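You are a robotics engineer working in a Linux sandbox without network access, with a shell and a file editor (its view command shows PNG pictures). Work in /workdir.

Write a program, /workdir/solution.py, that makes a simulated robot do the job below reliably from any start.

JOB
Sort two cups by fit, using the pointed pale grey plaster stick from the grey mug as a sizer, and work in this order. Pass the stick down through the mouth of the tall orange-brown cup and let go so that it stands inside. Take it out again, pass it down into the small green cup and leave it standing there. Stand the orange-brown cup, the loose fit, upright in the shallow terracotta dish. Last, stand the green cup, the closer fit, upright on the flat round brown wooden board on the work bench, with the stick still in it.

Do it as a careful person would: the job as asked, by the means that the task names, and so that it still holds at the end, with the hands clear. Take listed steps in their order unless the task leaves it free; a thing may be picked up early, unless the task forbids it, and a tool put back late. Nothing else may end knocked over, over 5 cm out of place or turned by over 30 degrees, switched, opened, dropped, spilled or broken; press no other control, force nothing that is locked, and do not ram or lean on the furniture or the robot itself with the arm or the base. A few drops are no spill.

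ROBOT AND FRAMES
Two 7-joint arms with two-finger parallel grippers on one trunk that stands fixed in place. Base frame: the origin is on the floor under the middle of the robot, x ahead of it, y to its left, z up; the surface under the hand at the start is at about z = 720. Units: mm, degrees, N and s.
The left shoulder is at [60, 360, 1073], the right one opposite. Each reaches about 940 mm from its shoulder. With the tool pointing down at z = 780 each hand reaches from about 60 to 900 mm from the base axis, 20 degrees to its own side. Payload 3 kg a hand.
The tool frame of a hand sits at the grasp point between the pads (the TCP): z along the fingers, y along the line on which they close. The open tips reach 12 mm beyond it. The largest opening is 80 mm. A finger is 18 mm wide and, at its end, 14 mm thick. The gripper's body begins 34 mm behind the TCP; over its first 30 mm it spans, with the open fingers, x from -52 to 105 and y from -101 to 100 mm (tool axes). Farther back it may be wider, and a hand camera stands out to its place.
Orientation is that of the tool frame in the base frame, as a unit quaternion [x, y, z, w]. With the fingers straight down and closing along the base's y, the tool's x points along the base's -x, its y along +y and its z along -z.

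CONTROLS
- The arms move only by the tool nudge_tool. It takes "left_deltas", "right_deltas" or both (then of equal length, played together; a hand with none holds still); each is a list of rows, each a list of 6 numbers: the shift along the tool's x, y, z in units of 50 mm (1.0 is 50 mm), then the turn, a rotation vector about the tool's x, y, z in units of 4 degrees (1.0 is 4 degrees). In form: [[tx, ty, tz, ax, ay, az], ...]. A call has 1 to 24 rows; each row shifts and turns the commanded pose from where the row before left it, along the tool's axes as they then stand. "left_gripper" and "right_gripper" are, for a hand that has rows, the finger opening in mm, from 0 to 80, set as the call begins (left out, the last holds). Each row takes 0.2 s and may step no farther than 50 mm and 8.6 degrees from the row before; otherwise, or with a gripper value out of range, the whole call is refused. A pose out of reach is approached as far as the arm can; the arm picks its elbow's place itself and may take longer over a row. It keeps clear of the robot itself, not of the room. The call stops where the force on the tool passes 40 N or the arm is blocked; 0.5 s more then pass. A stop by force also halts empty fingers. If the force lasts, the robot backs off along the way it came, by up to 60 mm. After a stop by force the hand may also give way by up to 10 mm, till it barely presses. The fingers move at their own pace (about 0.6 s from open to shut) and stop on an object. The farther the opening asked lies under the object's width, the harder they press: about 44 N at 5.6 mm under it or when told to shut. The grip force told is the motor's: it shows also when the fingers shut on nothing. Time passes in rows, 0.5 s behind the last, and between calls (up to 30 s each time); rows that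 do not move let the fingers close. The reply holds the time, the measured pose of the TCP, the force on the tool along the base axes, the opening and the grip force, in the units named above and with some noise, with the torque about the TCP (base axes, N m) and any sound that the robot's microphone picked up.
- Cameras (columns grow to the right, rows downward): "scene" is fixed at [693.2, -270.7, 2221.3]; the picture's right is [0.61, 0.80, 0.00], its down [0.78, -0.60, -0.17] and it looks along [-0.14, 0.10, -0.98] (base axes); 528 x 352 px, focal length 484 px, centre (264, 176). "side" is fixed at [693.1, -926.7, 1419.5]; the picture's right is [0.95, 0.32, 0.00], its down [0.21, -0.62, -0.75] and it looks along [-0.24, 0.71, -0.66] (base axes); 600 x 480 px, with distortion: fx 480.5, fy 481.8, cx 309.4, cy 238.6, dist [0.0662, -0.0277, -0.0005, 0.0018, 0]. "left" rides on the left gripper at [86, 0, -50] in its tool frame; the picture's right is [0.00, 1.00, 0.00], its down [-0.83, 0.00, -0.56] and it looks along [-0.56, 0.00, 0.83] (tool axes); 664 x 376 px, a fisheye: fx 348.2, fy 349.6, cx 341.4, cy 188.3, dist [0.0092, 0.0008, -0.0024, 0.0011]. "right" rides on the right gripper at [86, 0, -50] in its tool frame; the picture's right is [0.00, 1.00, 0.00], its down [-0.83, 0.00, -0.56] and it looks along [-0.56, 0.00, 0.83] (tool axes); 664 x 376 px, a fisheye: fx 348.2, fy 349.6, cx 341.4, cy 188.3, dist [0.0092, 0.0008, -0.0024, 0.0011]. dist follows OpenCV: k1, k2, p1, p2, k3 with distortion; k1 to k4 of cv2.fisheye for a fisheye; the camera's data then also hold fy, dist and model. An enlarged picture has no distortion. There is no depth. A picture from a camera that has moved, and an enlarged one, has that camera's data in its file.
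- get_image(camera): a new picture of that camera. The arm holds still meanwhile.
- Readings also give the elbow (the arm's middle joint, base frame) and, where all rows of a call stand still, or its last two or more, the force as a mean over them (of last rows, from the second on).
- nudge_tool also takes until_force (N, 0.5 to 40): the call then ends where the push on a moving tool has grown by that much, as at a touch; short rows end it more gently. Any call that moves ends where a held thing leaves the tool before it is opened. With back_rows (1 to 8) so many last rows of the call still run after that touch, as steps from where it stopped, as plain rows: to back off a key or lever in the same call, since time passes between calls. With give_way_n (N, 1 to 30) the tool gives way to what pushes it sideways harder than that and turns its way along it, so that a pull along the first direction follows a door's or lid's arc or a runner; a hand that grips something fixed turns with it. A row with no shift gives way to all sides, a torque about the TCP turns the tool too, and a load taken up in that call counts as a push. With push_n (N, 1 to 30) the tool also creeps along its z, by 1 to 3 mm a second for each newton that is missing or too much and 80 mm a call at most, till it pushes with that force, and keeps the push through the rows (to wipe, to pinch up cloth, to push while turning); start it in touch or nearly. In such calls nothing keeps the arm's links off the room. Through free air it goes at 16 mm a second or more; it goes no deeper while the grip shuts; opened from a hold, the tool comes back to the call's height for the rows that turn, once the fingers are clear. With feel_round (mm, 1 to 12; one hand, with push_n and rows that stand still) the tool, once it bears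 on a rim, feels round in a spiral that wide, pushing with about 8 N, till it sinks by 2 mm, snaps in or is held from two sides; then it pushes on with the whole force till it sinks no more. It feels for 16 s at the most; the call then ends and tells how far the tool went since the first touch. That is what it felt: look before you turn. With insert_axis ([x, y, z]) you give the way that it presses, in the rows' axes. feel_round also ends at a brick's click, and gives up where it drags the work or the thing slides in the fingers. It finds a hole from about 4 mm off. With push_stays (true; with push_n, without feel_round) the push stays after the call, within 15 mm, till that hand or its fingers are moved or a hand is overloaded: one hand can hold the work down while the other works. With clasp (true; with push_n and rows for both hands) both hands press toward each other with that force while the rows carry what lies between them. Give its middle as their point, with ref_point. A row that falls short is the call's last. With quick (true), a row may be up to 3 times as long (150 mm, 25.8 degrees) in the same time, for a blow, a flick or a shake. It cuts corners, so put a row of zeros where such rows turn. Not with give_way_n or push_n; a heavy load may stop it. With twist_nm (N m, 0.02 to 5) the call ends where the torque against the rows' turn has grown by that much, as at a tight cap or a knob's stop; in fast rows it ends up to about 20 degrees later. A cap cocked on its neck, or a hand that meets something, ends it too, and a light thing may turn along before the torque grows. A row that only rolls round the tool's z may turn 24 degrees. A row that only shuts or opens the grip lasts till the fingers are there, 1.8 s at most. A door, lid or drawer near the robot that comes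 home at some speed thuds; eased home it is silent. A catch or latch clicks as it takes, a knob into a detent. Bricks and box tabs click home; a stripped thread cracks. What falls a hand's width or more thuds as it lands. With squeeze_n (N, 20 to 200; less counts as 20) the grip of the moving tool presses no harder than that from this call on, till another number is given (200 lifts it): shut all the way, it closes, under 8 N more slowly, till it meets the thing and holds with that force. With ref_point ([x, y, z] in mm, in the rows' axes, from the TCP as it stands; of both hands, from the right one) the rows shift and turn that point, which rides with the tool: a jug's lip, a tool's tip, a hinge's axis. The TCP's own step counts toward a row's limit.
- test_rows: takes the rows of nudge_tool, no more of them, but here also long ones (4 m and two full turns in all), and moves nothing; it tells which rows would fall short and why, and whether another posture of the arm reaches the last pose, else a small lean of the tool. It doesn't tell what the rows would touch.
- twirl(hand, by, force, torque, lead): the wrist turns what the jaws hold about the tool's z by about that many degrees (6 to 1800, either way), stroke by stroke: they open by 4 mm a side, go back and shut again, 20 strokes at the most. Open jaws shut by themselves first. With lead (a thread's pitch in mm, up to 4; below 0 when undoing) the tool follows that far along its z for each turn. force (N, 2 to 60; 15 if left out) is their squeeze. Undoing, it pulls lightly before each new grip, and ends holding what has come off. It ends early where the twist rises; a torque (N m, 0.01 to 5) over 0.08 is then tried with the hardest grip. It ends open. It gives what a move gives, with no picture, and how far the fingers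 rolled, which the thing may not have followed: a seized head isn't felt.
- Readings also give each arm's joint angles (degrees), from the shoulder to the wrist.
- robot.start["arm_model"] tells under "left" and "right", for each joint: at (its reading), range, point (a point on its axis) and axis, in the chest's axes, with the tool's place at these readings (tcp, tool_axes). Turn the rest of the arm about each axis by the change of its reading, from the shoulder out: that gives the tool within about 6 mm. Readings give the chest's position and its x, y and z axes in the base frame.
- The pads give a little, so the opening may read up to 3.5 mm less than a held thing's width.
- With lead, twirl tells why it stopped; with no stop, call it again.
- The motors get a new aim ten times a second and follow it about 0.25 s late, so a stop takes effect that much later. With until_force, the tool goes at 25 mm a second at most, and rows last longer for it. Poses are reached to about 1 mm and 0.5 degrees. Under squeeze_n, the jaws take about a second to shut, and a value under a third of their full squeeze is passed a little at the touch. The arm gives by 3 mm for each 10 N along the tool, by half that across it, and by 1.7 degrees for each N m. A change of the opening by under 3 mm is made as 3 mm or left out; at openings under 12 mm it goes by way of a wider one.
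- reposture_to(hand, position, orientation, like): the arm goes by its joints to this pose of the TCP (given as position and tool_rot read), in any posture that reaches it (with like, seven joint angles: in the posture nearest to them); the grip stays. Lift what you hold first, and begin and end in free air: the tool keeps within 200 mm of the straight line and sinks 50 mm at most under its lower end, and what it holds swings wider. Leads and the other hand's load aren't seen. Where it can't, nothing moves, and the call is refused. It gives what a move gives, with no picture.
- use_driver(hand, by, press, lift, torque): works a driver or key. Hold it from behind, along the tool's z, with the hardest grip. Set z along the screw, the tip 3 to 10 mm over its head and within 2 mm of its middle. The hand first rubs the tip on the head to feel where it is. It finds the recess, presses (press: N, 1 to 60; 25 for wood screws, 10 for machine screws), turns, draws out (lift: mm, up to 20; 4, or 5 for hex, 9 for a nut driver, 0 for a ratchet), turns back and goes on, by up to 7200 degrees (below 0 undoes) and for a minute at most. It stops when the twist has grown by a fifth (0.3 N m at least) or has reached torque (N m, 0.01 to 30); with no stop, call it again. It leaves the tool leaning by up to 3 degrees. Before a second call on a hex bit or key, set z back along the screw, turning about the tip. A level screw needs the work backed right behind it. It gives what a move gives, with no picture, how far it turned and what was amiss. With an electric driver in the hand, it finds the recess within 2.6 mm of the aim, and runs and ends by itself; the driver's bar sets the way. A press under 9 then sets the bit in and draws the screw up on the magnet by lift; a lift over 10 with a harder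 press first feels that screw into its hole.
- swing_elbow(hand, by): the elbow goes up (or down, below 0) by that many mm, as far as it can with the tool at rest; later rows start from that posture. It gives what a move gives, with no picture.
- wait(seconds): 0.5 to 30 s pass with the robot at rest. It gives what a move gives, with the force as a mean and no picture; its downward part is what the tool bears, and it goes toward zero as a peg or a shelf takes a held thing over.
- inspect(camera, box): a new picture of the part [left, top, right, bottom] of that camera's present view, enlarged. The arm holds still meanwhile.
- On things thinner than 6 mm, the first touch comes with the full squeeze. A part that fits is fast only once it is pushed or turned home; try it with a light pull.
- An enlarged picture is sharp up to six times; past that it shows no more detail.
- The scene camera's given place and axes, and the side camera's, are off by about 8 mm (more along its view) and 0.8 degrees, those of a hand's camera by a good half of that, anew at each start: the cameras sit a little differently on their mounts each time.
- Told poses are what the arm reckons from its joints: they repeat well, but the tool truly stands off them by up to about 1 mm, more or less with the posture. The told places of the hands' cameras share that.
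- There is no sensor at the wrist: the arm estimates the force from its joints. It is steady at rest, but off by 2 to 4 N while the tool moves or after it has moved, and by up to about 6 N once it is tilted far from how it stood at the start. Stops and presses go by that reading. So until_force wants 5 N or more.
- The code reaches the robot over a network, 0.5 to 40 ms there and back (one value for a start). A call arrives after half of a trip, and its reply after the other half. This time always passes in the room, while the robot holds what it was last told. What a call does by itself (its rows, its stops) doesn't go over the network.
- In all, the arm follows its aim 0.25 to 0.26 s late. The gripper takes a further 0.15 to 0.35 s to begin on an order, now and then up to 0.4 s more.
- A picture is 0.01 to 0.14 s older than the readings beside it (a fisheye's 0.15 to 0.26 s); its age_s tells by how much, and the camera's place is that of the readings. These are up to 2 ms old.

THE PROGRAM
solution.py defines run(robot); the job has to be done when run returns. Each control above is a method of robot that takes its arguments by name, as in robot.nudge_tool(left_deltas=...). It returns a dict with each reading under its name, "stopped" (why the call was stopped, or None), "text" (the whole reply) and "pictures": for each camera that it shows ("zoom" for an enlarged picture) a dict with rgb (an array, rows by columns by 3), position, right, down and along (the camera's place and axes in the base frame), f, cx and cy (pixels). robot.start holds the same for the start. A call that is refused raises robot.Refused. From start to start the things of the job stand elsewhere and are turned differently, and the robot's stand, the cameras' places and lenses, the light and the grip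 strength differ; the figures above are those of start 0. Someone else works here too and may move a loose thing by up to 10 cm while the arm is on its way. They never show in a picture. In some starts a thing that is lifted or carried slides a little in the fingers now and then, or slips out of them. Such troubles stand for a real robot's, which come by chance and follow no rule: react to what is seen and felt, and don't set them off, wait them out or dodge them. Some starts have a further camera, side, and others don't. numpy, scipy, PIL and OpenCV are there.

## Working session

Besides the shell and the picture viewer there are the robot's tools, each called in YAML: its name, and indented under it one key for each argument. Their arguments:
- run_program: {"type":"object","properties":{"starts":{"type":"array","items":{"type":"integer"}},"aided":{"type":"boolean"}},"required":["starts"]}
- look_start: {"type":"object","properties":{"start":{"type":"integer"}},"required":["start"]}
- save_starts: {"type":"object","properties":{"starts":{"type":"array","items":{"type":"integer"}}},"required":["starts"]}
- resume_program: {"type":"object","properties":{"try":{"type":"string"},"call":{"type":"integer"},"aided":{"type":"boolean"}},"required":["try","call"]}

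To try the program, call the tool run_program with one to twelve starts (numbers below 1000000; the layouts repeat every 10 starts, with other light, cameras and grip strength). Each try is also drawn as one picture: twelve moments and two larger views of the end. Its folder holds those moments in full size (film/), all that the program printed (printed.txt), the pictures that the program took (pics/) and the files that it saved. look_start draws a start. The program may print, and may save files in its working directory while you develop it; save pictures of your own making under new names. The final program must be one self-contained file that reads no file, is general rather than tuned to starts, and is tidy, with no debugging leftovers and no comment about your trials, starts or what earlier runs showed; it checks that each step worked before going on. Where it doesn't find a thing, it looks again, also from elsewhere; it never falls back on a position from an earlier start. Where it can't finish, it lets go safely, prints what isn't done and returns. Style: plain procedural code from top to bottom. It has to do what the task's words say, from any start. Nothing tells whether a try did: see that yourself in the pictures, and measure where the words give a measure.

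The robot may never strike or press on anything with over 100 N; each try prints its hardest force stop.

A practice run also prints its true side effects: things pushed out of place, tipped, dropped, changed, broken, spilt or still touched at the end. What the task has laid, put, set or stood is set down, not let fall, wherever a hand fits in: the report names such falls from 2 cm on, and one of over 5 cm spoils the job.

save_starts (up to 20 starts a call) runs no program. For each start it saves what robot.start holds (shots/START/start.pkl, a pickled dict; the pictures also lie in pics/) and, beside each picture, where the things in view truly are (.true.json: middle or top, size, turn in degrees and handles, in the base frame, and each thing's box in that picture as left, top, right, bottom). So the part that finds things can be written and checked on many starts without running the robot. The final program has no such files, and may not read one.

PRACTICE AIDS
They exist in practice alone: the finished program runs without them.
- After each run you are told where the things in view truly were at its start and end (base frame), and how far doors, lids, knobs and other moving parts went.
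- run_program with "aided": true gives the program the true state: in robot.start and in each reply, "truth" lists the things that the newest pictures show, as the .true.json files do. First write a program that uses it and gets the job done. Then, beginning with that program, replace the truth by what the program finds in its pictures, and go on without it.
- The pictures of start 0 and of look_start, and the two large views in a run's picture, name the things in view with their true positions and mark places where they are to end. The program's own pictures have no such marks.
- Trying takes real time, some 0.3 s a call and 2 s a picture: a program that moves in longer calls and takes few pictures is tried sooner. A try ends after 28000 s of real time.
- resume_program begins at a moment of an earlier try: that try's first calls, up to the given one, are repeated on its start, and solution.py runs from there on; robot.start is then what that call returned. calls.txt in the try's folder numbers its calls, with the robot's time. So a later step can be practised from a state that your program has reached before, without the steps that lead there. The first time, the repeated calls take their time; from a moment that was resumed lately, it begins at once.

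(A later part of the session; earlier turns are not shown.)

View /workdir/view/scene.png

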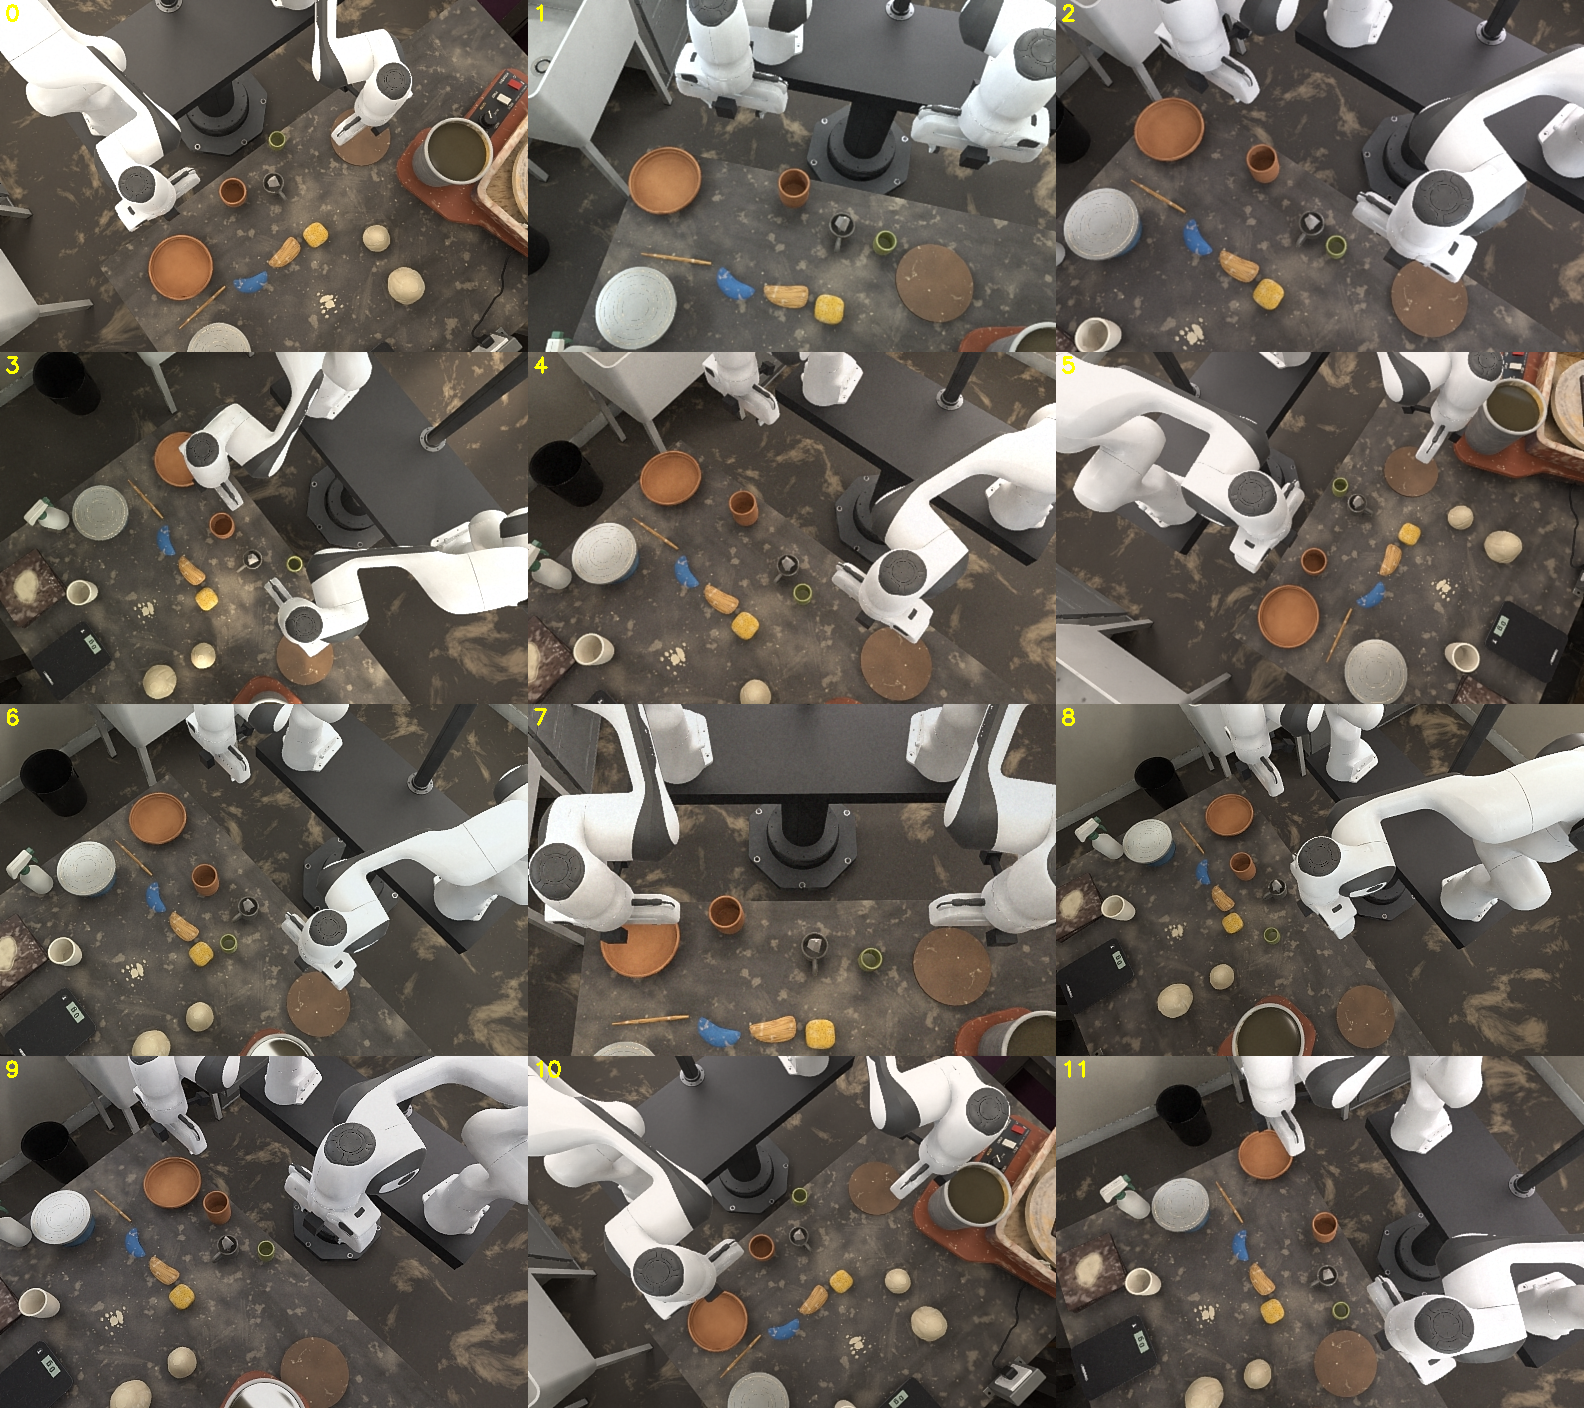

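View /workdir/view/right.png

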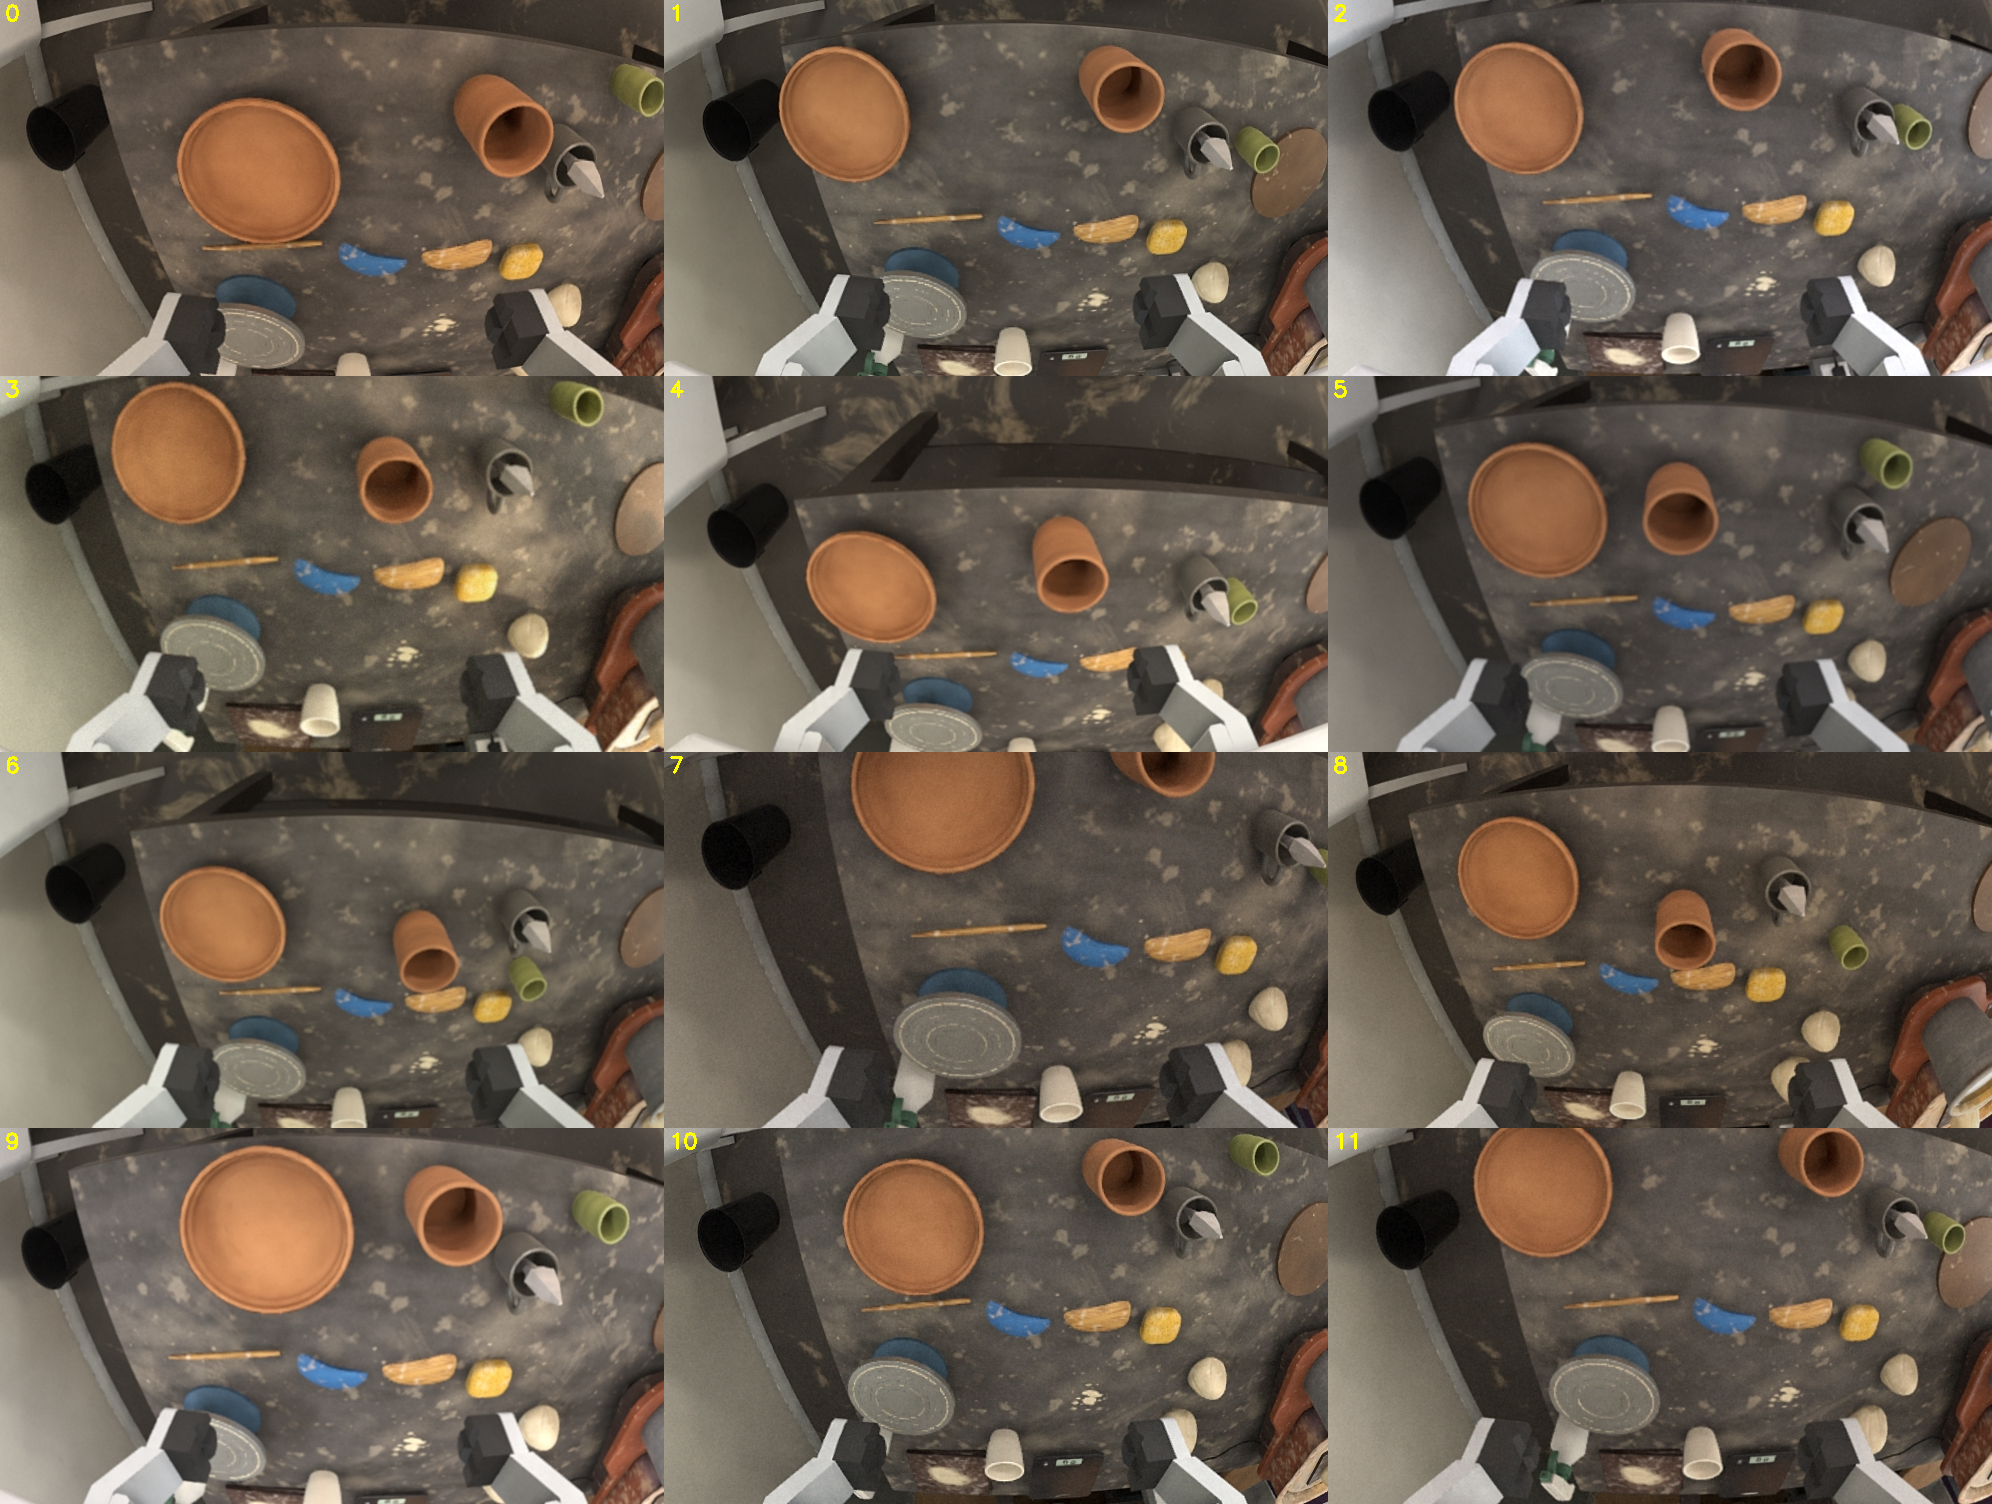

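```bash
cd /workdir; cat > lib_motion.py <<'E'
import numpy as np, pickle
from scipy.spatial.transform import Rotation as Rot
def pose(r,h): return np.array(r[h+'_position'],float), Rot.from_quat(r[h+'_tool_rot'])
DOWN=Rot.from_quat([0,1,0,0])
def ori(yaw=0,pitch=0):
    # pitch>0: fingers lean forward (towards +x at yaw 0)
    return Rot.from_euler('z',yaw,degrees=True)*Rot.from_euler('y',-pitch,degrees=True)*DOWN
def rows(p0,R0,p1,R1,step=40,turn=7):
    rv=(R0.inv()*R1).as_rotvec()
    n=int(max(1,np.ceil(np.linalg.norm(p1-p0)/step),np.ceil(np.degrees(np.linalg.norm(rv))/turn)))
    out=[]
    for i in range(n):
        Ri=R0*Rot.from_rotvec(rv*i/n)
        out.append([float(v) for v in np.r_[Ri.inv().apply((p1-p0)/n)/50,np.degrees(rv/n)/4]])
    return out
class S: last=None
def go(robot,h,p,R,step=40,grip=None,**kw):
    p0,R0=pose(S.last,h)
    rs=rows(p0,R0,np.array(p,float),R,step)
    for i in range(0,len(rs),24):
        a={h+'_deltas':rs[i:i+24]}
        if grip is not None: a[h+'_gripper']=grip
        S.last=robot.nudge_tool(**a,**kw)
        if S.last['stopped']: print('STOP',S.last['stopped']); break
    q,Q=pose(S.last,h)
    print('go',h,np.round(p,1),'->',q,'ang',round(np.degrees((Q.inv()*R).magnitude()),2),'F',S.last[h+'_contact_force'],'w',S.last[h+'_gripper_width'],S.last[h+'_grip_force'],'t',S.last['time_s'],list(S.last['pictures']))
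    return S.last
E
cat lib_motion.py > solution.py; cat >> solution.py <<'E'
def run(robot):
    S.last=robot.start
    T={t['name']:t for t in robot.start['truth']} if isinstance(robot.start['truth'],list) else robot.start['truth']
    print(T)
    st=np.array([580,-50,782.]); br=np.array([513,-188,769.]); gr=np.array([596,62,751.])
    log=[]
    def snap(name,box=None):
        r=robot.get_image(camera='right'); log.append((name,r))
        if box:
            r=robot.inspect(camera='right',box=box); log.append((name+'z',r))
    r=go(robot,'right',[st[0],st[1]-40,950],ori()); print(r['text'])
    go(robot,'left',[500,300,1100],ori())
    go(robot,'right',[st[0],st[1],900],ori()); snap('a',[241,100,441,300])
    go(robot,'right',[st[0]+86,st[1],900],ori()); snap('b')
    go(robot,'right',[st[0]-70,st[1],870],ori()); snap('c',[241,150,441,350])
    go(robot,'right',[st[0]+30,st[1],900],ori(0,-34)); snap('d',[241,100,441,300])
    go(robot,'right',[br[0]+30,br[1],930],ori(0,-34)); snap('e',[241,100,441,300])
    go(robot,'right',[gr[0]+30,gr[1],900],ori(0,-34)); snap('f',[241,100,441,300])
    r=robot.inspect(camera='side',box=[200,120,400,320]);log.append(('side',r))
    print(r['text']); print({k:v for k,v in r['pictures']['zoom'].items() if k!='rgb'}, r['pictures']['zoom']['rgb'].shape)
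    pickle.dump(log,open('log.pkl','wb'))
E
```

```text
(no output)
```

run_program:
  starts: [1]
  aided: true

```text
start 1: the program ran to its end; ended at 12 s after 20 calls; force stops 0; side effects: none; picture: runs/002_start1/film.png
truly, at the start (base frame, mm): plaster stopper middle [580.0, -50.0, 782.0], turned -90.0 degrees; brown bisque cup middle [513.0, -188.0, 769.0], turned -178.0 degrees; green cup middle [596.0, 62.0, 751.0], turned -171.0 degrees; terracotta dish middle [557.0, -526.0, 740.0], turned -126.0 degrees; round bat middle [657.0, 201.0, 724.0], turned -89.0 degrees; grey mug middle [599.0, -50.0, 749.0], turned 0.0 degrees
truly, at the end (base frame, mm): plaster stopper middle [580.0, -50.0, 782.0], turned -90.0 degrees; brown bisque cup middle [513.0, -188.0, 769.0], turned -178.0 degrees; green cup middle [596.0, 62.0, 751.0], turned -171.0 degrees; terracotta dish middle [557.0, -526.0, 740.0], turned -126.0 degrees; round bat middle [657.0, 201.0, 724.0], turned -89.0 degrees; grey mug middle [599.0, -50.0, 749.0], turned 0.0 degrees; throwing sponge middle [780.0, -40.0, 732.0]; wooden rib middle [773.0, -149.0, 723.0], turned -78.0 degrees; small porcelain lump middle [900.0, 101.0, 750.0]; water pail middle [829.0, 358.0, 907.0], turned -90.0 degrees; rubber kidney rib middle [779.0, -282.0, 723.0], turned -110.0 degrees
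en cup', 'centre': [596.0, 62.0, 751.0], 'size': [50.0, 50.0, 62.0], 'yaw': -171.0, 'tilt': 0, 'foot_top_z': [720.0, 782.0]}, 'terracotta dish': {'name': 'terracotta dish', 'centre': [557.0, -526.0, 740.0], 'size': [188.0, 188.0, 40.0], 'yaw': -126.0, 'tilt': 0, 'foot_top_z': [720.0, 760.0]}, 'round bat': {'name': 'round bat', 'centre': [657.0, 201.0, 724.0], 'size': [190.0, 190.0, 9.0], 'yaw': -89.0, 'tilt': 0, 'foot_top_z': [720.0, 729.0]}, 'grey mug': {'name': 'grey mug', 'centre': [599.0, -50.0, 749.0], 'size': [101.0, 62.0, 58.0], 'yaw': 0.0, 'tilt': 0, 'foot_top_z': [720.0, 778.0], 'handles': [[642.0, -50.0, 753.0]]}}
go right [580. -90. 950.] -> [579.3 -90.2 949.8] ang 0.34 F [-1.3, 0.6, -0.7] w 80.0 0.2 t 2.0 []
time_s: 2.0
left_position: [503.3, 117.4, 1119.0]
left_tool_rot: [0.0, 1.0, 0.0, 0.0]
left_contact_force: [0.1, 0.0, 1.0]
left_torque: [0.05, 0.05, 0.0]
left_gripper_width: 80.0
left_grip_force: 0.0
left_joint angles: [23.0, -9.2, 5.4, 121.9, 0.9, 67.2, 27.9]
left_elbow: [85.0, 341.1, 1398.2]
right_position: [579.3, -90.2, 949.8]
right_tool_rot: [0.001, 1.0, -0.002, -0.002]
right_contact_force: [-1.3, 0.6, -0.7]
right_torque: [-0.36, -0.07, -0.19]
right_gripper_width: 80.0
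right_grip_force: 0.2
right_joint angles: [11.7, 15.4, 16.3, 117.9, -5.9, 47.7, 31.6]
right_elbow: [212.1, -304.9, 1357.0]
right joints allow a turn about the tool's z of: [90.0, -270.0]
chest position: [-0.1, 0.0, 1073.1]
chest axes: [[1.0, 0.0001, 0.0001], [-0.0001, 1.0, 0.0001], [-0.0001, -0.0001, 1.0]]
go left [ 500  300 1100] -> [ 499.6  300.6 1099.2] ang 0.26 F [-1.2, 0.5, 0.2] w 80.0 0.0 t 3.5 []
go right [580. -50. 900.] -> [580.3 -50.3 900.8] ang 0.16 F [-1.0, 0.0, -0.2] w 80.0 0.0 t 4.4 []
go right [666. -50. 900.] -> [666.4 -49.3 899.2] ang 0.26 F [-2.2, 1.6, -0.3] w 80.0 0.0 t 5.6 []
go right [510. -50. 870.] -> [510.1 -51.8 869.1] ang 0.5 F [-0.4, 0.8, 0.3] w 80.0 0.1 t 7.0 []
go right [610. -50. 900.] -> [609.5 -49.4 900.6] ang 0.44 F [-1.8, 2.2, -1.0] w 80.0 0.2 t 8.6 []
go right [ 543. -188.  930.] -> [ 543.5 -188.   929.3] ang 0.21 F [-1.0, 1.9, -0.8] w 80.0 0.0 t 9.9 []
go right [626.  62. 900.] -> [623.   55.4 900.5] ang 0.31 F [-0.8, 1.6, -0.2] w 80.0 0.1 t 12.2 []
2.41 times; it has an f, cx and cy of its own
{'position': array([1023.4, -767.4, 1528.1]), 'right': array([0.7243, 0.6895, 0.    ]), 'down': array([ 0.4892, -0.5139, -0.7047]), 'along': array([-0.4859,  0.5104, -0.7095]), 'f': 1072.7, 'cx': 322.6, 'cy': 283.4, 'age_s': 0.073} (479, 600, 3)
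```

```bash
cd /workdir; ls -R runs/002_start1; cat runs/002_start1/calls.txt | cut -c1-200; python3 -c "
import pickle,cv2,numpy as np
log=pickle.load(open('runs/002_start1/log.pkl','rb'))
ims=[]
for n,r in log:
    for c,p in r['pictures'].items():
        print(n,c,p['rgb'].shape,{k:v for k,v in p.items() if k!='rgb'})
        im=np.zeros((480,664,3),np.uint8); a=p['rgb'][:480,:664,::-1]; im[:a.shape[0],:a.shape[1]]=a
        cv2.putText(im,n,(5,20),0,0.7,(0,255,255),2); ims.append(im)
print(log[0][1]['text'])
while len(ims)%3: ims.append(ims[0]*0)
cv2.imwrite('view/a.png',np.vstack([np.hstack(ims[i:i+3]) for i in range(0,len(ims),3)]))
"
```

```text
runs/002_start1:
calls.txt
film
film.png
log.pkl
pics
printed.txt
solution.py

runs/002_start1/film:
00_0s.png
01_0s.png
02_6s.png
03_6s.png
04_6s.png
05_6s.png
06_12s.png
07_12s.png
08_12s.png
09_12s.png
10_12s.png
11_12s.png

runs/002_start1/pics:
000_left.json
000_left.png
000_right.json
000_right.png
000_scene.json
000_scene.png
000_side.json
000_side.png
004_right.json
004_right.png
005_zoom.json
005_zoom.png
008_right.json
008_right.png
010_right.json
010_right.png
011_zoom.json
011_zoom.png
013_right.json
013_right.png
014_zoom.json
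014_zoom.png
016_right.json
016_right.png
017_zoom.json
017_zoom.png
020_right.json
020_right.png
021_zoom.json
021_zoom.png
022_zoom.json
022_zoom.png
1 2.0 s nudge_tool
2 3.5 s nudge_tool
3 4.4 s nudge_tool
4 4.5 s get_image
5 4.5 s inspect
6 5.6 s nudge_tool
7 5.6 s get_image
8 7.0 s nudge_tool
9 7.0 s get_image
10 7.0 s inspect
11 8.6 s nudge_tool
12 8.6 s get_image
13 8.6 s inspect
14 9.9 s nudge_tool
15 10.0 s get_image
16 10.0 s inspect
17 12.2 s nudge_tool
18 12.2 s get_image
19 12.2 s inspect
20 12.2 s inspect
a right (376, 664, 3) {'position': array([493.7, -50. , 950.7]), 'right': array([ 0.0011,  1.    , -0.002 ]), 'down': array([8.268e-01, 3.000e-04, 5.626e-01]), 'along': array([ 0.5626, -0.0024, -0.8268]), 'f': 348.2, 'cx': 341.4, 'cy': 188.3, 'fy': 349.6, 'dist': array([ 0.0092,  0.0008, -0.0024,  0.0011]), 'model': 'fisheye', 'age_s': 0.183}
az zoom (664, 664, 3) {'position': array([493.8, -49.9, 950.7]), 'right': array([ 9.0e-04,  1.0e+00, -1.9e-03]), 'down': array([8.267e-01, 3.000e-04, 5.627e-01]), 'along': array([ 0.5627, -0.0021, -0.8267]), 'f': 1086.4, 'cx': 333.3, 'cy': 291.3, 'age_s': 0.203}
b right (376, 664, 3) {'position': array([580.2, -49.1, 949.2]), 'right': array([ 6.0e-04,  1.0e+00, -1.2e-03]), 'down': array([8.285e-01, 2.000e-04, 5.600e-01]), 'along': array([ 0.56  , -0.0013, -0.8285]), 'f': 348.2, 'cx': 341.4, 'cy': 188.3, 'fy': 349.6, 'dist': array([ 0.0092,  0.0008, -0.0024,  0.0011]), 'model': 'fisheye', 'age_s': 0.192}
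c right (376, 664, 3) {'position': array([422.8, -52.2, 918.6]), 'right': array([-0.0051,  1.    ,  0.0015]), 'down': array([0.8226, 0.0034, 0.5687]), 'along': array([ 0.5686,  0.0041, -0.8226]), 'f': 348.2, 'cx': 341.4, 'cy': 188.3, 'fy': 349.6, 'dist': array([ 0.0092,  0.0008, -0.0024,  0.0011]), 'model': 'fisheye', 'age_s': 0.203}
cz zoom (664, 664, 3) {'position': array([422.6, -52.2, 918.8]), 'right': array([-0.0051,  1.    ,  0.0014]), 'down': array([0.823 , 0.0035, 0.5681]), 'along': array([ 0.5681,  0.004 , -0.823 ]), 'f': 1043.7, 'cx': 333.2, 'cy': 123.2, 'age_s': 0.199}
d right (376, 664, 3) {'position': array([566.1, -49.1, 990.1]), 'right': array([0.005 , 1.    , 0.0026]), 'down': array([ 1.e+00, -5.e-03,  6.e-04]), 'along': array([ 6.0e-04,  2.6e-03, -1.0e+00]), 'f': 348.2, 'cx': 341.4, 'cy': 188.3, 'fy': 349.6, 'dist': array([ 0.0092,  0.0008, -0.0024,  0.0011]), 'model': 'fisheye', 'age_s': 0.187}
dz zoom (664, 664, 3) {'position': array([566.3, -48.9, 990.3]), 'right': array([0.0049, 1.    , 0.0026]), 'down': array([ 1.0e+00, -4.9e-03,  9.0e-04]), 'along': array([ 9.0e-04,  2.6e-03, -1.0e+00]), 'f': 1086.4, 'cx': 333.3, 'cy': 291.3, 'age_s': 0.183}
e right (376, 664, 3) {'position': array([ 499.4, -187.8, 1018.6]), 'right': array([-2.4e-03,  1.0e+00, -2.0e-04]), 'down': array([1.    , 0.0024, 0.007 ]), 'along': array([ 7.e-03, -2.e-04, -1.e+00]), 'f': 348.2, 'cx': 341.4, 'cy': 188.3, 'fy': 349.6, 'dist': array([ 0.0092,  0.0008, -0.0024,  0.0011]), 'model': 'fisheye', 'age_s': 0.195}
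ez zoom (664, 664, 3) {'position': array([ 499.4, -187.9, 1018.6]), 'right': array([-2.5e-03,  1.0e+00, -6.0e-04]), 'down': array([1.    , 0.0025, 0.0067]), 'along': array([ 6.7e-03, -6.0e-04, -1.0e+00]), 'f': 1086.4, 'cx': 333.3, 'cy': 291.3, 'age_s': 0.191}
f right (376, 664, 3) {'position': array([578.5,  55.5, 989.5]), 'right': array([-0.0025,  1.    , -0.003 ]), 'down': array([1.    , 0.0025, 0.007 ]), 'along': array([ 0.007 , -0.0029, -1.    ]), 'f': 348.2, 'cx': 341.4, 'cy': 188.3, 'fy': 349.6, 'dist': array([ 0.0092,  0.0008, -0.0024,  0.0011]), 'model': 'fisheye', 'age_s': 0.206}
fz zoom (664, 664, 3) {'position': array([578.5,  55.5, 989.4]), 'right': array([-0.0028,  1.    , -0.0032]), 'down': array([1.    , 0.0028, 0.0064]), 'along': array([ 0.0064, -0.0032, -1.    ]), 'f': 1086.4, 'cx': 333.3, 'cy': 291.3, 'age_s': 0.203}
side zoom (479, 600, 3) {'position': array([1023.4, -767.4, 1528.1]), 'right': array([0.7243, 0.6895, 0.    ]), 'down': array([ 0.4892, -0.5139, -0.7047]), 'along': array([-0.4859,  0.5104, -0.7095]), 'f': 1072.7, 'cx': 322.6, 'cy': 283.4, 'age_s': 0.073}
taken
```

View /workdir/view/a.png

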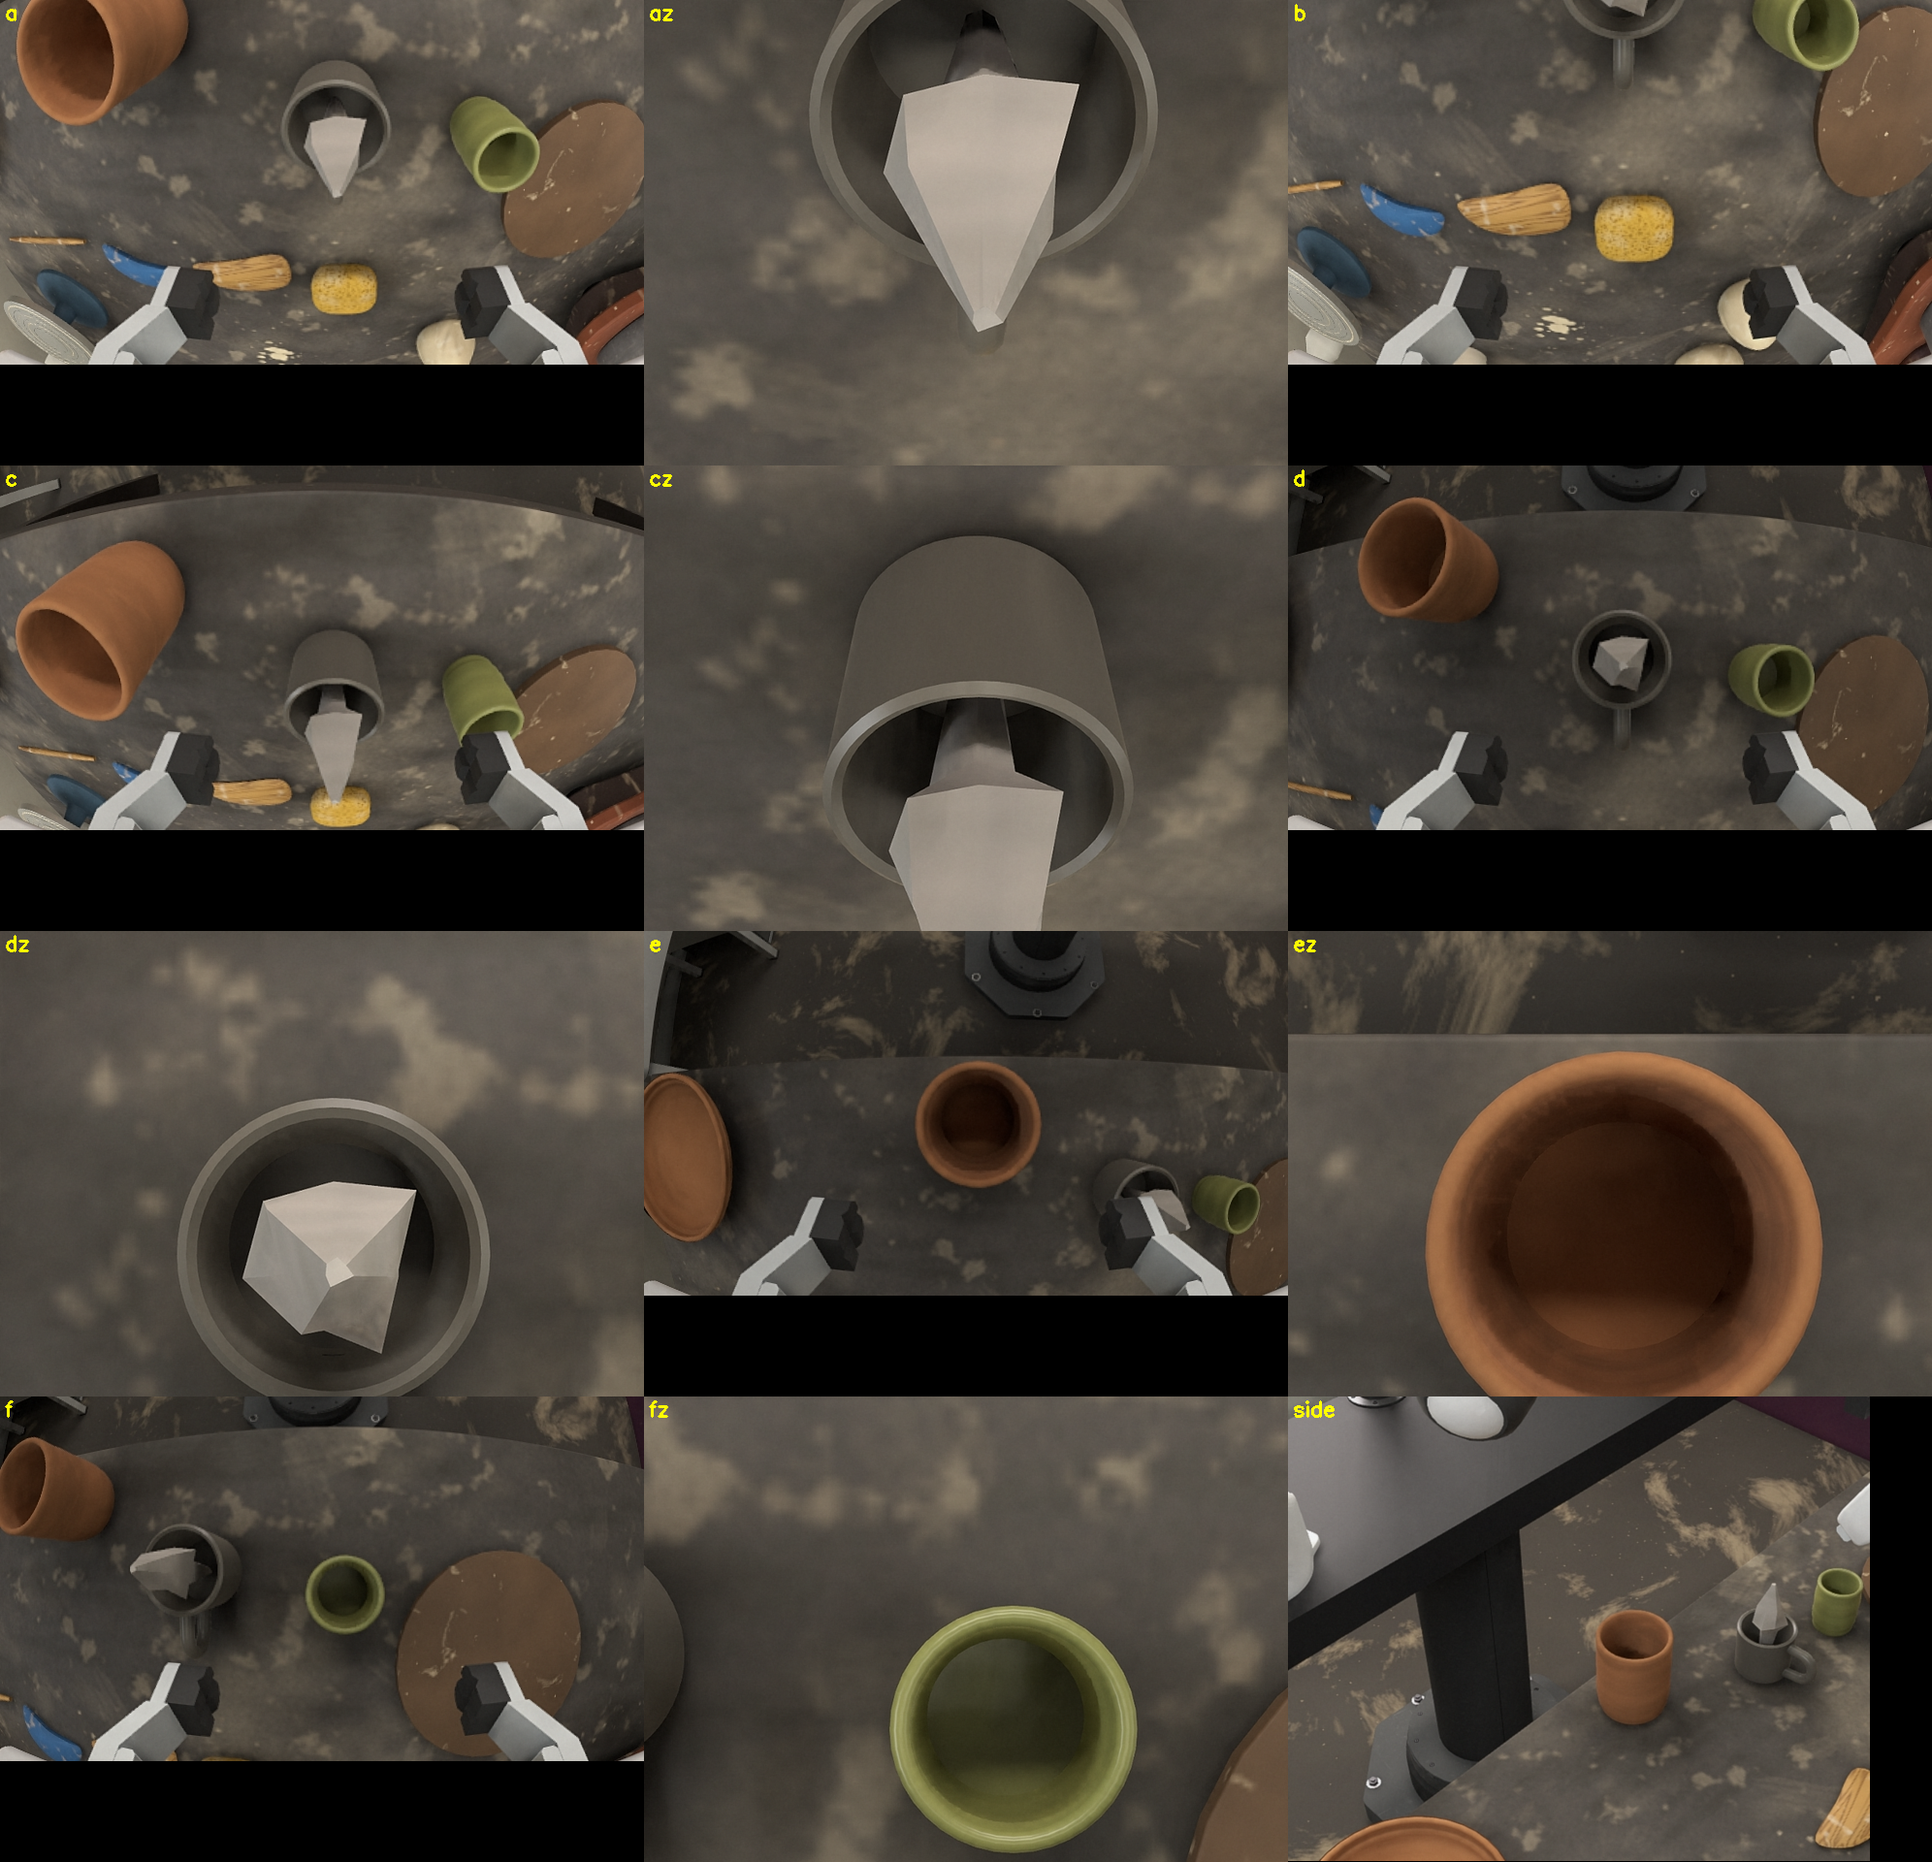

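```bash
cd /workdir; cat >> lib_motion.py <<'E'
def hold(robot,h,grip=None,n=1,**kw):
    a={h+'_deltas':[[0]*6]*n}
    if grip is not None: a[h+'_gripper']=grip
    S.last=robot.nudge_tool(**a,**kw)
    r=S.last
    print('hold',h,r[h+'_position'],'F',r[h+'_contact_force'],'T',r[h+'_torque'],'w',r[h+'_gripper_width'],r[h+'_grip_force'],'t',r['time_s'],r['stopped'])
    return r
LOG=[]
def snap(robot,name,cam,box=None):
    r=robot.inspect(camera=cam,box=box) if box else robot.get_image(camera=cam)
    LOG.append((name,r,S.last)); pickle.dump(LOG,open('log.pkl','wb'))
    for t in r.get('truth',[]):
        if any(w in t['name'] for w in ('stopper','cup')): print('   ',name,{k:v for k,v in t.items() if k!='box'})
    return r
E
cat > showlog.py <<'E'
import pickle,cv2,numpy as np,sys
log=pickle.load(open(sys.argv[1]+'/log.pkl','rb'))
ims=[];S=int(sys.argv[2]) if len(sys.argv)>2 else 500
for n,r,*_ in log:
    if len(sys.argv)>3 and n not in sys.argv[3:]: continue
    for c,p in r['pictures'].items():
        a=p['rgb'][:,:,::-1]; k=S/max(a.shape[:2]); a=cv2.resize(a,None,fx=k,fy=k,interpolation=cv2.INTER_AREA)
        im=np.zeros((S,S,3),np.uint8); im[:a.shape[0],:a.shape[1]]=a[:S,:S]
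        cv2.putText(im,n,(5,20),0,0.7,(0,255,255),2); ims.append(im)
C=min(len(ims),1600//S)
while len(ims)%C: ims.append(ims[0]*0)
cv2.imwrite('view/a.png',np.vstack([np.hstack(ims[i:i+C]) for i in range(0,len(ims),C)]))
E
cat lib_motion.py > solution.py; cat >> solution.py <<'E'
def run(robot):
    S.last=robot.start
    st=np.array([580,-50,782.]); br=np.array([513,-188,769.]); gr=np.array([596,62,751.])
    go(robot,'left',[500,300,1100],ori())
    go(robot,'right',[st[0],st[1],900],ori(),grip=50)
    go(robot,'right',[st[0],st[1],822],ori(),step=15); hold(robot,'right',n=2)
    hold(robot,'right',0,n=5,squeeze_n=20)
    snap(robot,'g','right',[241,176,441,376])
    go(robot,'right',[st[0],st[1],900],ori(),step=10)
    go(robot,'right',[st[0],st[1],1000],ori(),step=20)
    hold(robot,'right',n=3)
    snap(robot,'l','right',[241,176,441,376])
    go(robot,'left',[580,220,960],ori(-90,56))
    snap(robot,'s','left')
    for yaw in (0,30,60,85,-30,-60):
        go(robot,'right',[st[0],st[1],1000],ori(yaw),step=20); hold(robot,'right',n=2)
        snap(robot,'s%d'%yaw,'left',[266,160,416,360])
E
```

```text
(no output)
```

run_program:
  starts: [1]
  aided: true

```text
start 1: the program ran to its end; ended at 34 s after 30 calls; force stops 0; side effects: none; picture: runs/003_start1/film.png
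truly, at the start (base frame, mm): plaster stopper middle [580.0, -50.0, 782.0], turned -90.0 degrees; brown bisque cup middle [513.0, -188.0, 769.0], turned -178.0 degrees; green cup middle [596.0, 62.0, 751.0], turned -171.0 degrees; terracotta dish middle [557.0, -526.0, 740.0], turned -126.0 degrees; round bat middle [657.0, 201.0, 724.0], turned -89.0 degrees; grey mug middle [599.0, -50.0, 749.0], turned 0.0 degrees
truly, at the end (base frame, mm): plaster stopper middle [580.0, -46.0, 782.0], turned -91.0 degrees; brown bisque cup middle [513.0, -188.0, 769.0], turned -178.0 degrees; green cup middle [596.0, 62.0, 751.0], turned -171.0 degrees; terracotta dish middle [557.0, -526.0, 740.0], turned -126.0 degrees; round bat middle [657.0, 201.0, 724.0], turned -89.0 degrees; grey mug middle [599.0, -50.0, 749.0], turned 0.0 degrees; water pail middle [829.0, 358.0, 907.0], turned -90.0 degrees; throwing sponge middle [780.0, -40.0, 732.0]; wooden rib middle [773.0, -149.0, 723.0], turned -78.0 degrees; small porcelain lump middle [900.0, 101.0, 750.0]; rubber kidney rib middle [779.0, -282.0, 723.0], turned -110.0 degrees
truly, parts that move: wheel speed knob turns from 0 (shut) to 200 (open) degrees: 0 at the start, 0 to 0 on the way, 0 at the end
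9.9] F [-1.5, -0.7, -1.1] T [-0.24, -0.22, 0.08] w 0.6 0.1 t 24.5 None
    s60 {'name': 'plaster stopper', 'centre': [580.0, -46.0, 782.0], 'size': [34.0, 34.0, 112.0], 'yaw': -91.0, 'tilt': 0, 'foot_top_z': [726.0, 838.0]}
    s60 {'name': 'brown bisque cup', 'centre': [513.0, -188.0, 769.0], 'size': [78.0, 78.0, 98.0], 'yaw': -178.0, 'tilt': 0, 'foot_top_z': [720.0, 818.0]}
    s60 {'name': 'green cup', 'centre': [596.0, 62.0, 751.0], 'size': [50.0, 50.0, 62.0], 'yaw': -171.0, 'tilt': 0, 'foot_top_z': [720.0, 782.0]}
go right [ 580.  -50. 1000.] -> [ 580.   -50.  1000.1] ang 0.17 F [-1.6, 0.3, -0.2] w 0.6 0.0 t 25.9 []
hold right [579.9, -49.8, 1000.1] F [-1.4, 0.6, -0.3] T [-0.1, -0.25, -0.1] w 0.6 0.1 t 26.8 None
    s85 {'name': 'plaster stopper', 'centre': [580.0, -46.0, 782.0], 'size': [34.0, 34.0, 112.0], 'yaw': -91.0, 'tilt': 0, 'foot_top_z': [726.0, 838.0]}
    s85 {'name': 'brown bisque cup', 'centre': [513.0, -188.0, 769.0], 'size': [78.0, 78.0, 98.0], 'yaw': -178.0, 'tilt': 0, 'foot_top_z': [720.0, 818.0]}
    s85 {'name': 'green cup', 'centre': [596.0, 62.0, 751.0], 'size': [50.0, 50.0, 62.0], 'yaw': -171.0, 'tilt': 0, 'foot_top_z': [720.0, 782.0]}
go right [ 580.  -50. 1000.] -> [ 579.7  -50.1 1000.1] ang 0.23 F [-0.3, 0.9, -0.7] w 0.6 0.1 t 30.8 []
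hold right [579.8, -50.3, 999.7] F [0.1, 0.4, -0.8] T [-0.22, -0.1, -0.09] w 0.6 0.1 t 31.7 None
    s-30 {'name': 'plaster stopper', 'centre': [580.0, -46.0, 782.0], 'size': [34.0, 34.0, 112.0], 'yaw': -91.0, 'tilt': 0, 'foot_top_z': [726.0, 838.0]}
    s-30 {'name': 'brown bisque cup', 'centre': [513.0, -188.0, 769.0], 'size': [78.0, 78.0, 98.0], 'yaw': -178.0, 'tilt': 0, 'foot_top_z': [720.0, 818.0]}
    s-30 {'name': 'green cup', 'centre': [596.0, 62.0, 751.0], 'size': [50.0, 50.0, 62.0], 'yaw': -171.0, 'tilt': 0, 'foot_top_z': [720.0, 782.0]}
go right [ 580.  -50. 1000.] -> [ 579.7  -49.6 1000.4] ang 0.26 F [-1.9, 1.3, -0.2] w 0.6 0.1 t 33.2 []
hold right [579.7, -49.8, 1000.2] F [-2.0, 1.4, -0.4] T [-0.44, -0.32, -0.11] w 0.6 0.1 t 34.2 None
    s-60 {'name': 'plaster stopper', 'centre': [580.0, -46.0, 782.0], 'size': [34.0, 34.0, 112.0], 'yaw': -91.0, 'tilt': 0, 'foot_top_z': [726.0, 838.0]}
    s-60 {'name': 'brown bisque cup', 'centre': [513.0, -188.0, 769.0], 'size': [78.0, 78.0, 98.0], 'yaw': -178.0, 'tilt': 0, 'foot_top_z': [720.0, 818.0]}
    s-60 {'name': 'green cup', 'centre': [596.0, 62.0, 751.0], 'size': [50.0, 50.0, 62.0], 'yaw': -171.0, 'tilt': 0, 'foot_top_z': [720.0, 782.0]}
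```

```bash
cd /workdir; grep -v "cup'" runs/003_start1/printed.txt | head -20; python3 showlog.py runs/003_start1 500 g l s
```

```text
go left [ 500  300 1100] -> [ 499.5  300.4 1099.6] ang 0.26 F [-0.4, 0.8, 1.0] w 80.0 0.0 t 1.6 []
go right [580. -50. 900.] -> [579.  -49.7 899.4] ang 0.34 F [-0.5, 0.4, -0.1] w 50.0 0.1 t 3.9 []
go right [580. -50. 822.] -> [581.4 -49.4 822.5] ang 0.0 F [-1.8, 1.3, 0.4] w 50.0 0.1 t 5.6 []
hold right [581.3, -49.4, 822.7] F [-1.9, 1.3, 0.3] T [-0.26, -0.18, -0.08] w 50.0 0.2 t 6.5 None
hold right [581.1, -49.8, 822.0] F [-0.3, 1.4, -0.7] T [-0.23, -0.07, -0.03] w 23.0 19.1 t 9.4 None
    g {'name': 'plaster stopper', 'centre': [580.0, -50.0, 782.0], 'size': [34.0, 34.0, 112.0], 'yaw': -90.0, 'tilt': 1, 'foot_top_z': [726.0, 838.0]}
go right [580. -50. 900.] -> [580.  -49.9 900.9] ang 0.11 F [-0.8, 0.8, -1.1] w 23.0 19.9 t 11.6 []
STOP stopped in row 5 (right hand): the held thing left the tool; the commanded pose is now the measured one
go right [ 580.  -50. 1000.] -> [579.5 -50.2 998.7] ang 0.11 F [0.3, 0.1, 0.1] w 8.2 0.0 t 13.1 []
hold right [579.5, -50.2, 998.6] F [-0.3, -0.3, 0.1] T [-0.09, -0.07, -0.18] w 0.6 0.0 t 14.2 None
    l {'name': 'plaster stopper', 'centre': [580.0, -46.0, 782.0], 'size': [34.0, 34.0, 112.0], 'yaw': -91.0, 'tilt': 0, 'foot_top_z': [726.0, 838.0]}
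go left [580 220 960] -> [579.9 220.  960.2] ang 0.45 F [0.4, 0.9, 0.5] w 80.0 0.1 t 17.8 []
    s {'name': 'plaster stopper', 'centre': [580.0, -46.0, 782.0], 'size': [34.0, 34.0, 112.0], 'yaw': -91.0, 'tilt': 0, 'foot_top_z': [726.0, 838.0]}
go right [ 580.  -50. 1000.] -> [579.5 -50.2 999.7] ang 0.0 F [-1.7, -0.4, -0.5] w 0.6 0.1 t 18.6 []
hold right [579.5, -50.2, 999.6] F [-1.9, -0.4, -0.7] T [0.01, -0.11, -0.17] w 0.6 0.0 t 19.5 None
    s0 {'name': 'plaster stopper', 'centre': [580.0, -46.0, 782.0], 'size': [34.0, 34.0, 112.0], 'yaw': -91.0, 'tilt': 0, 'foot_top_z': [726.0, 838.0]}
go right [ 580.  -50. 1000.] -> [ 580.5  -49.7 1000.5] ang 0.13 F [-0.5, -0.9, 0.3] w 0.6 0.1 t 21.0 []
hold right [580.4, -49.5, 1000.5] F [-0.5, -0.9, 0.4] T [0.01, -0.06, -0.17] w 0.6 0.1 t 21.9 None
    s30 {'name': 'plaster stopper', 'centre': [580.0, -46.0, 782.0], 'size': [34.0, 34.0, 112.0], 'yaw': -91.0, 'tilt': 0, 'foot_top_z': [726.0, 838.0]}
go right [ 580.  -50. 1000.] -> [579.9 -50.  999.9] ang 0.23 F [-0.9, -0.6, -1.5] w 0.6 0.0 t 23.6 []
```

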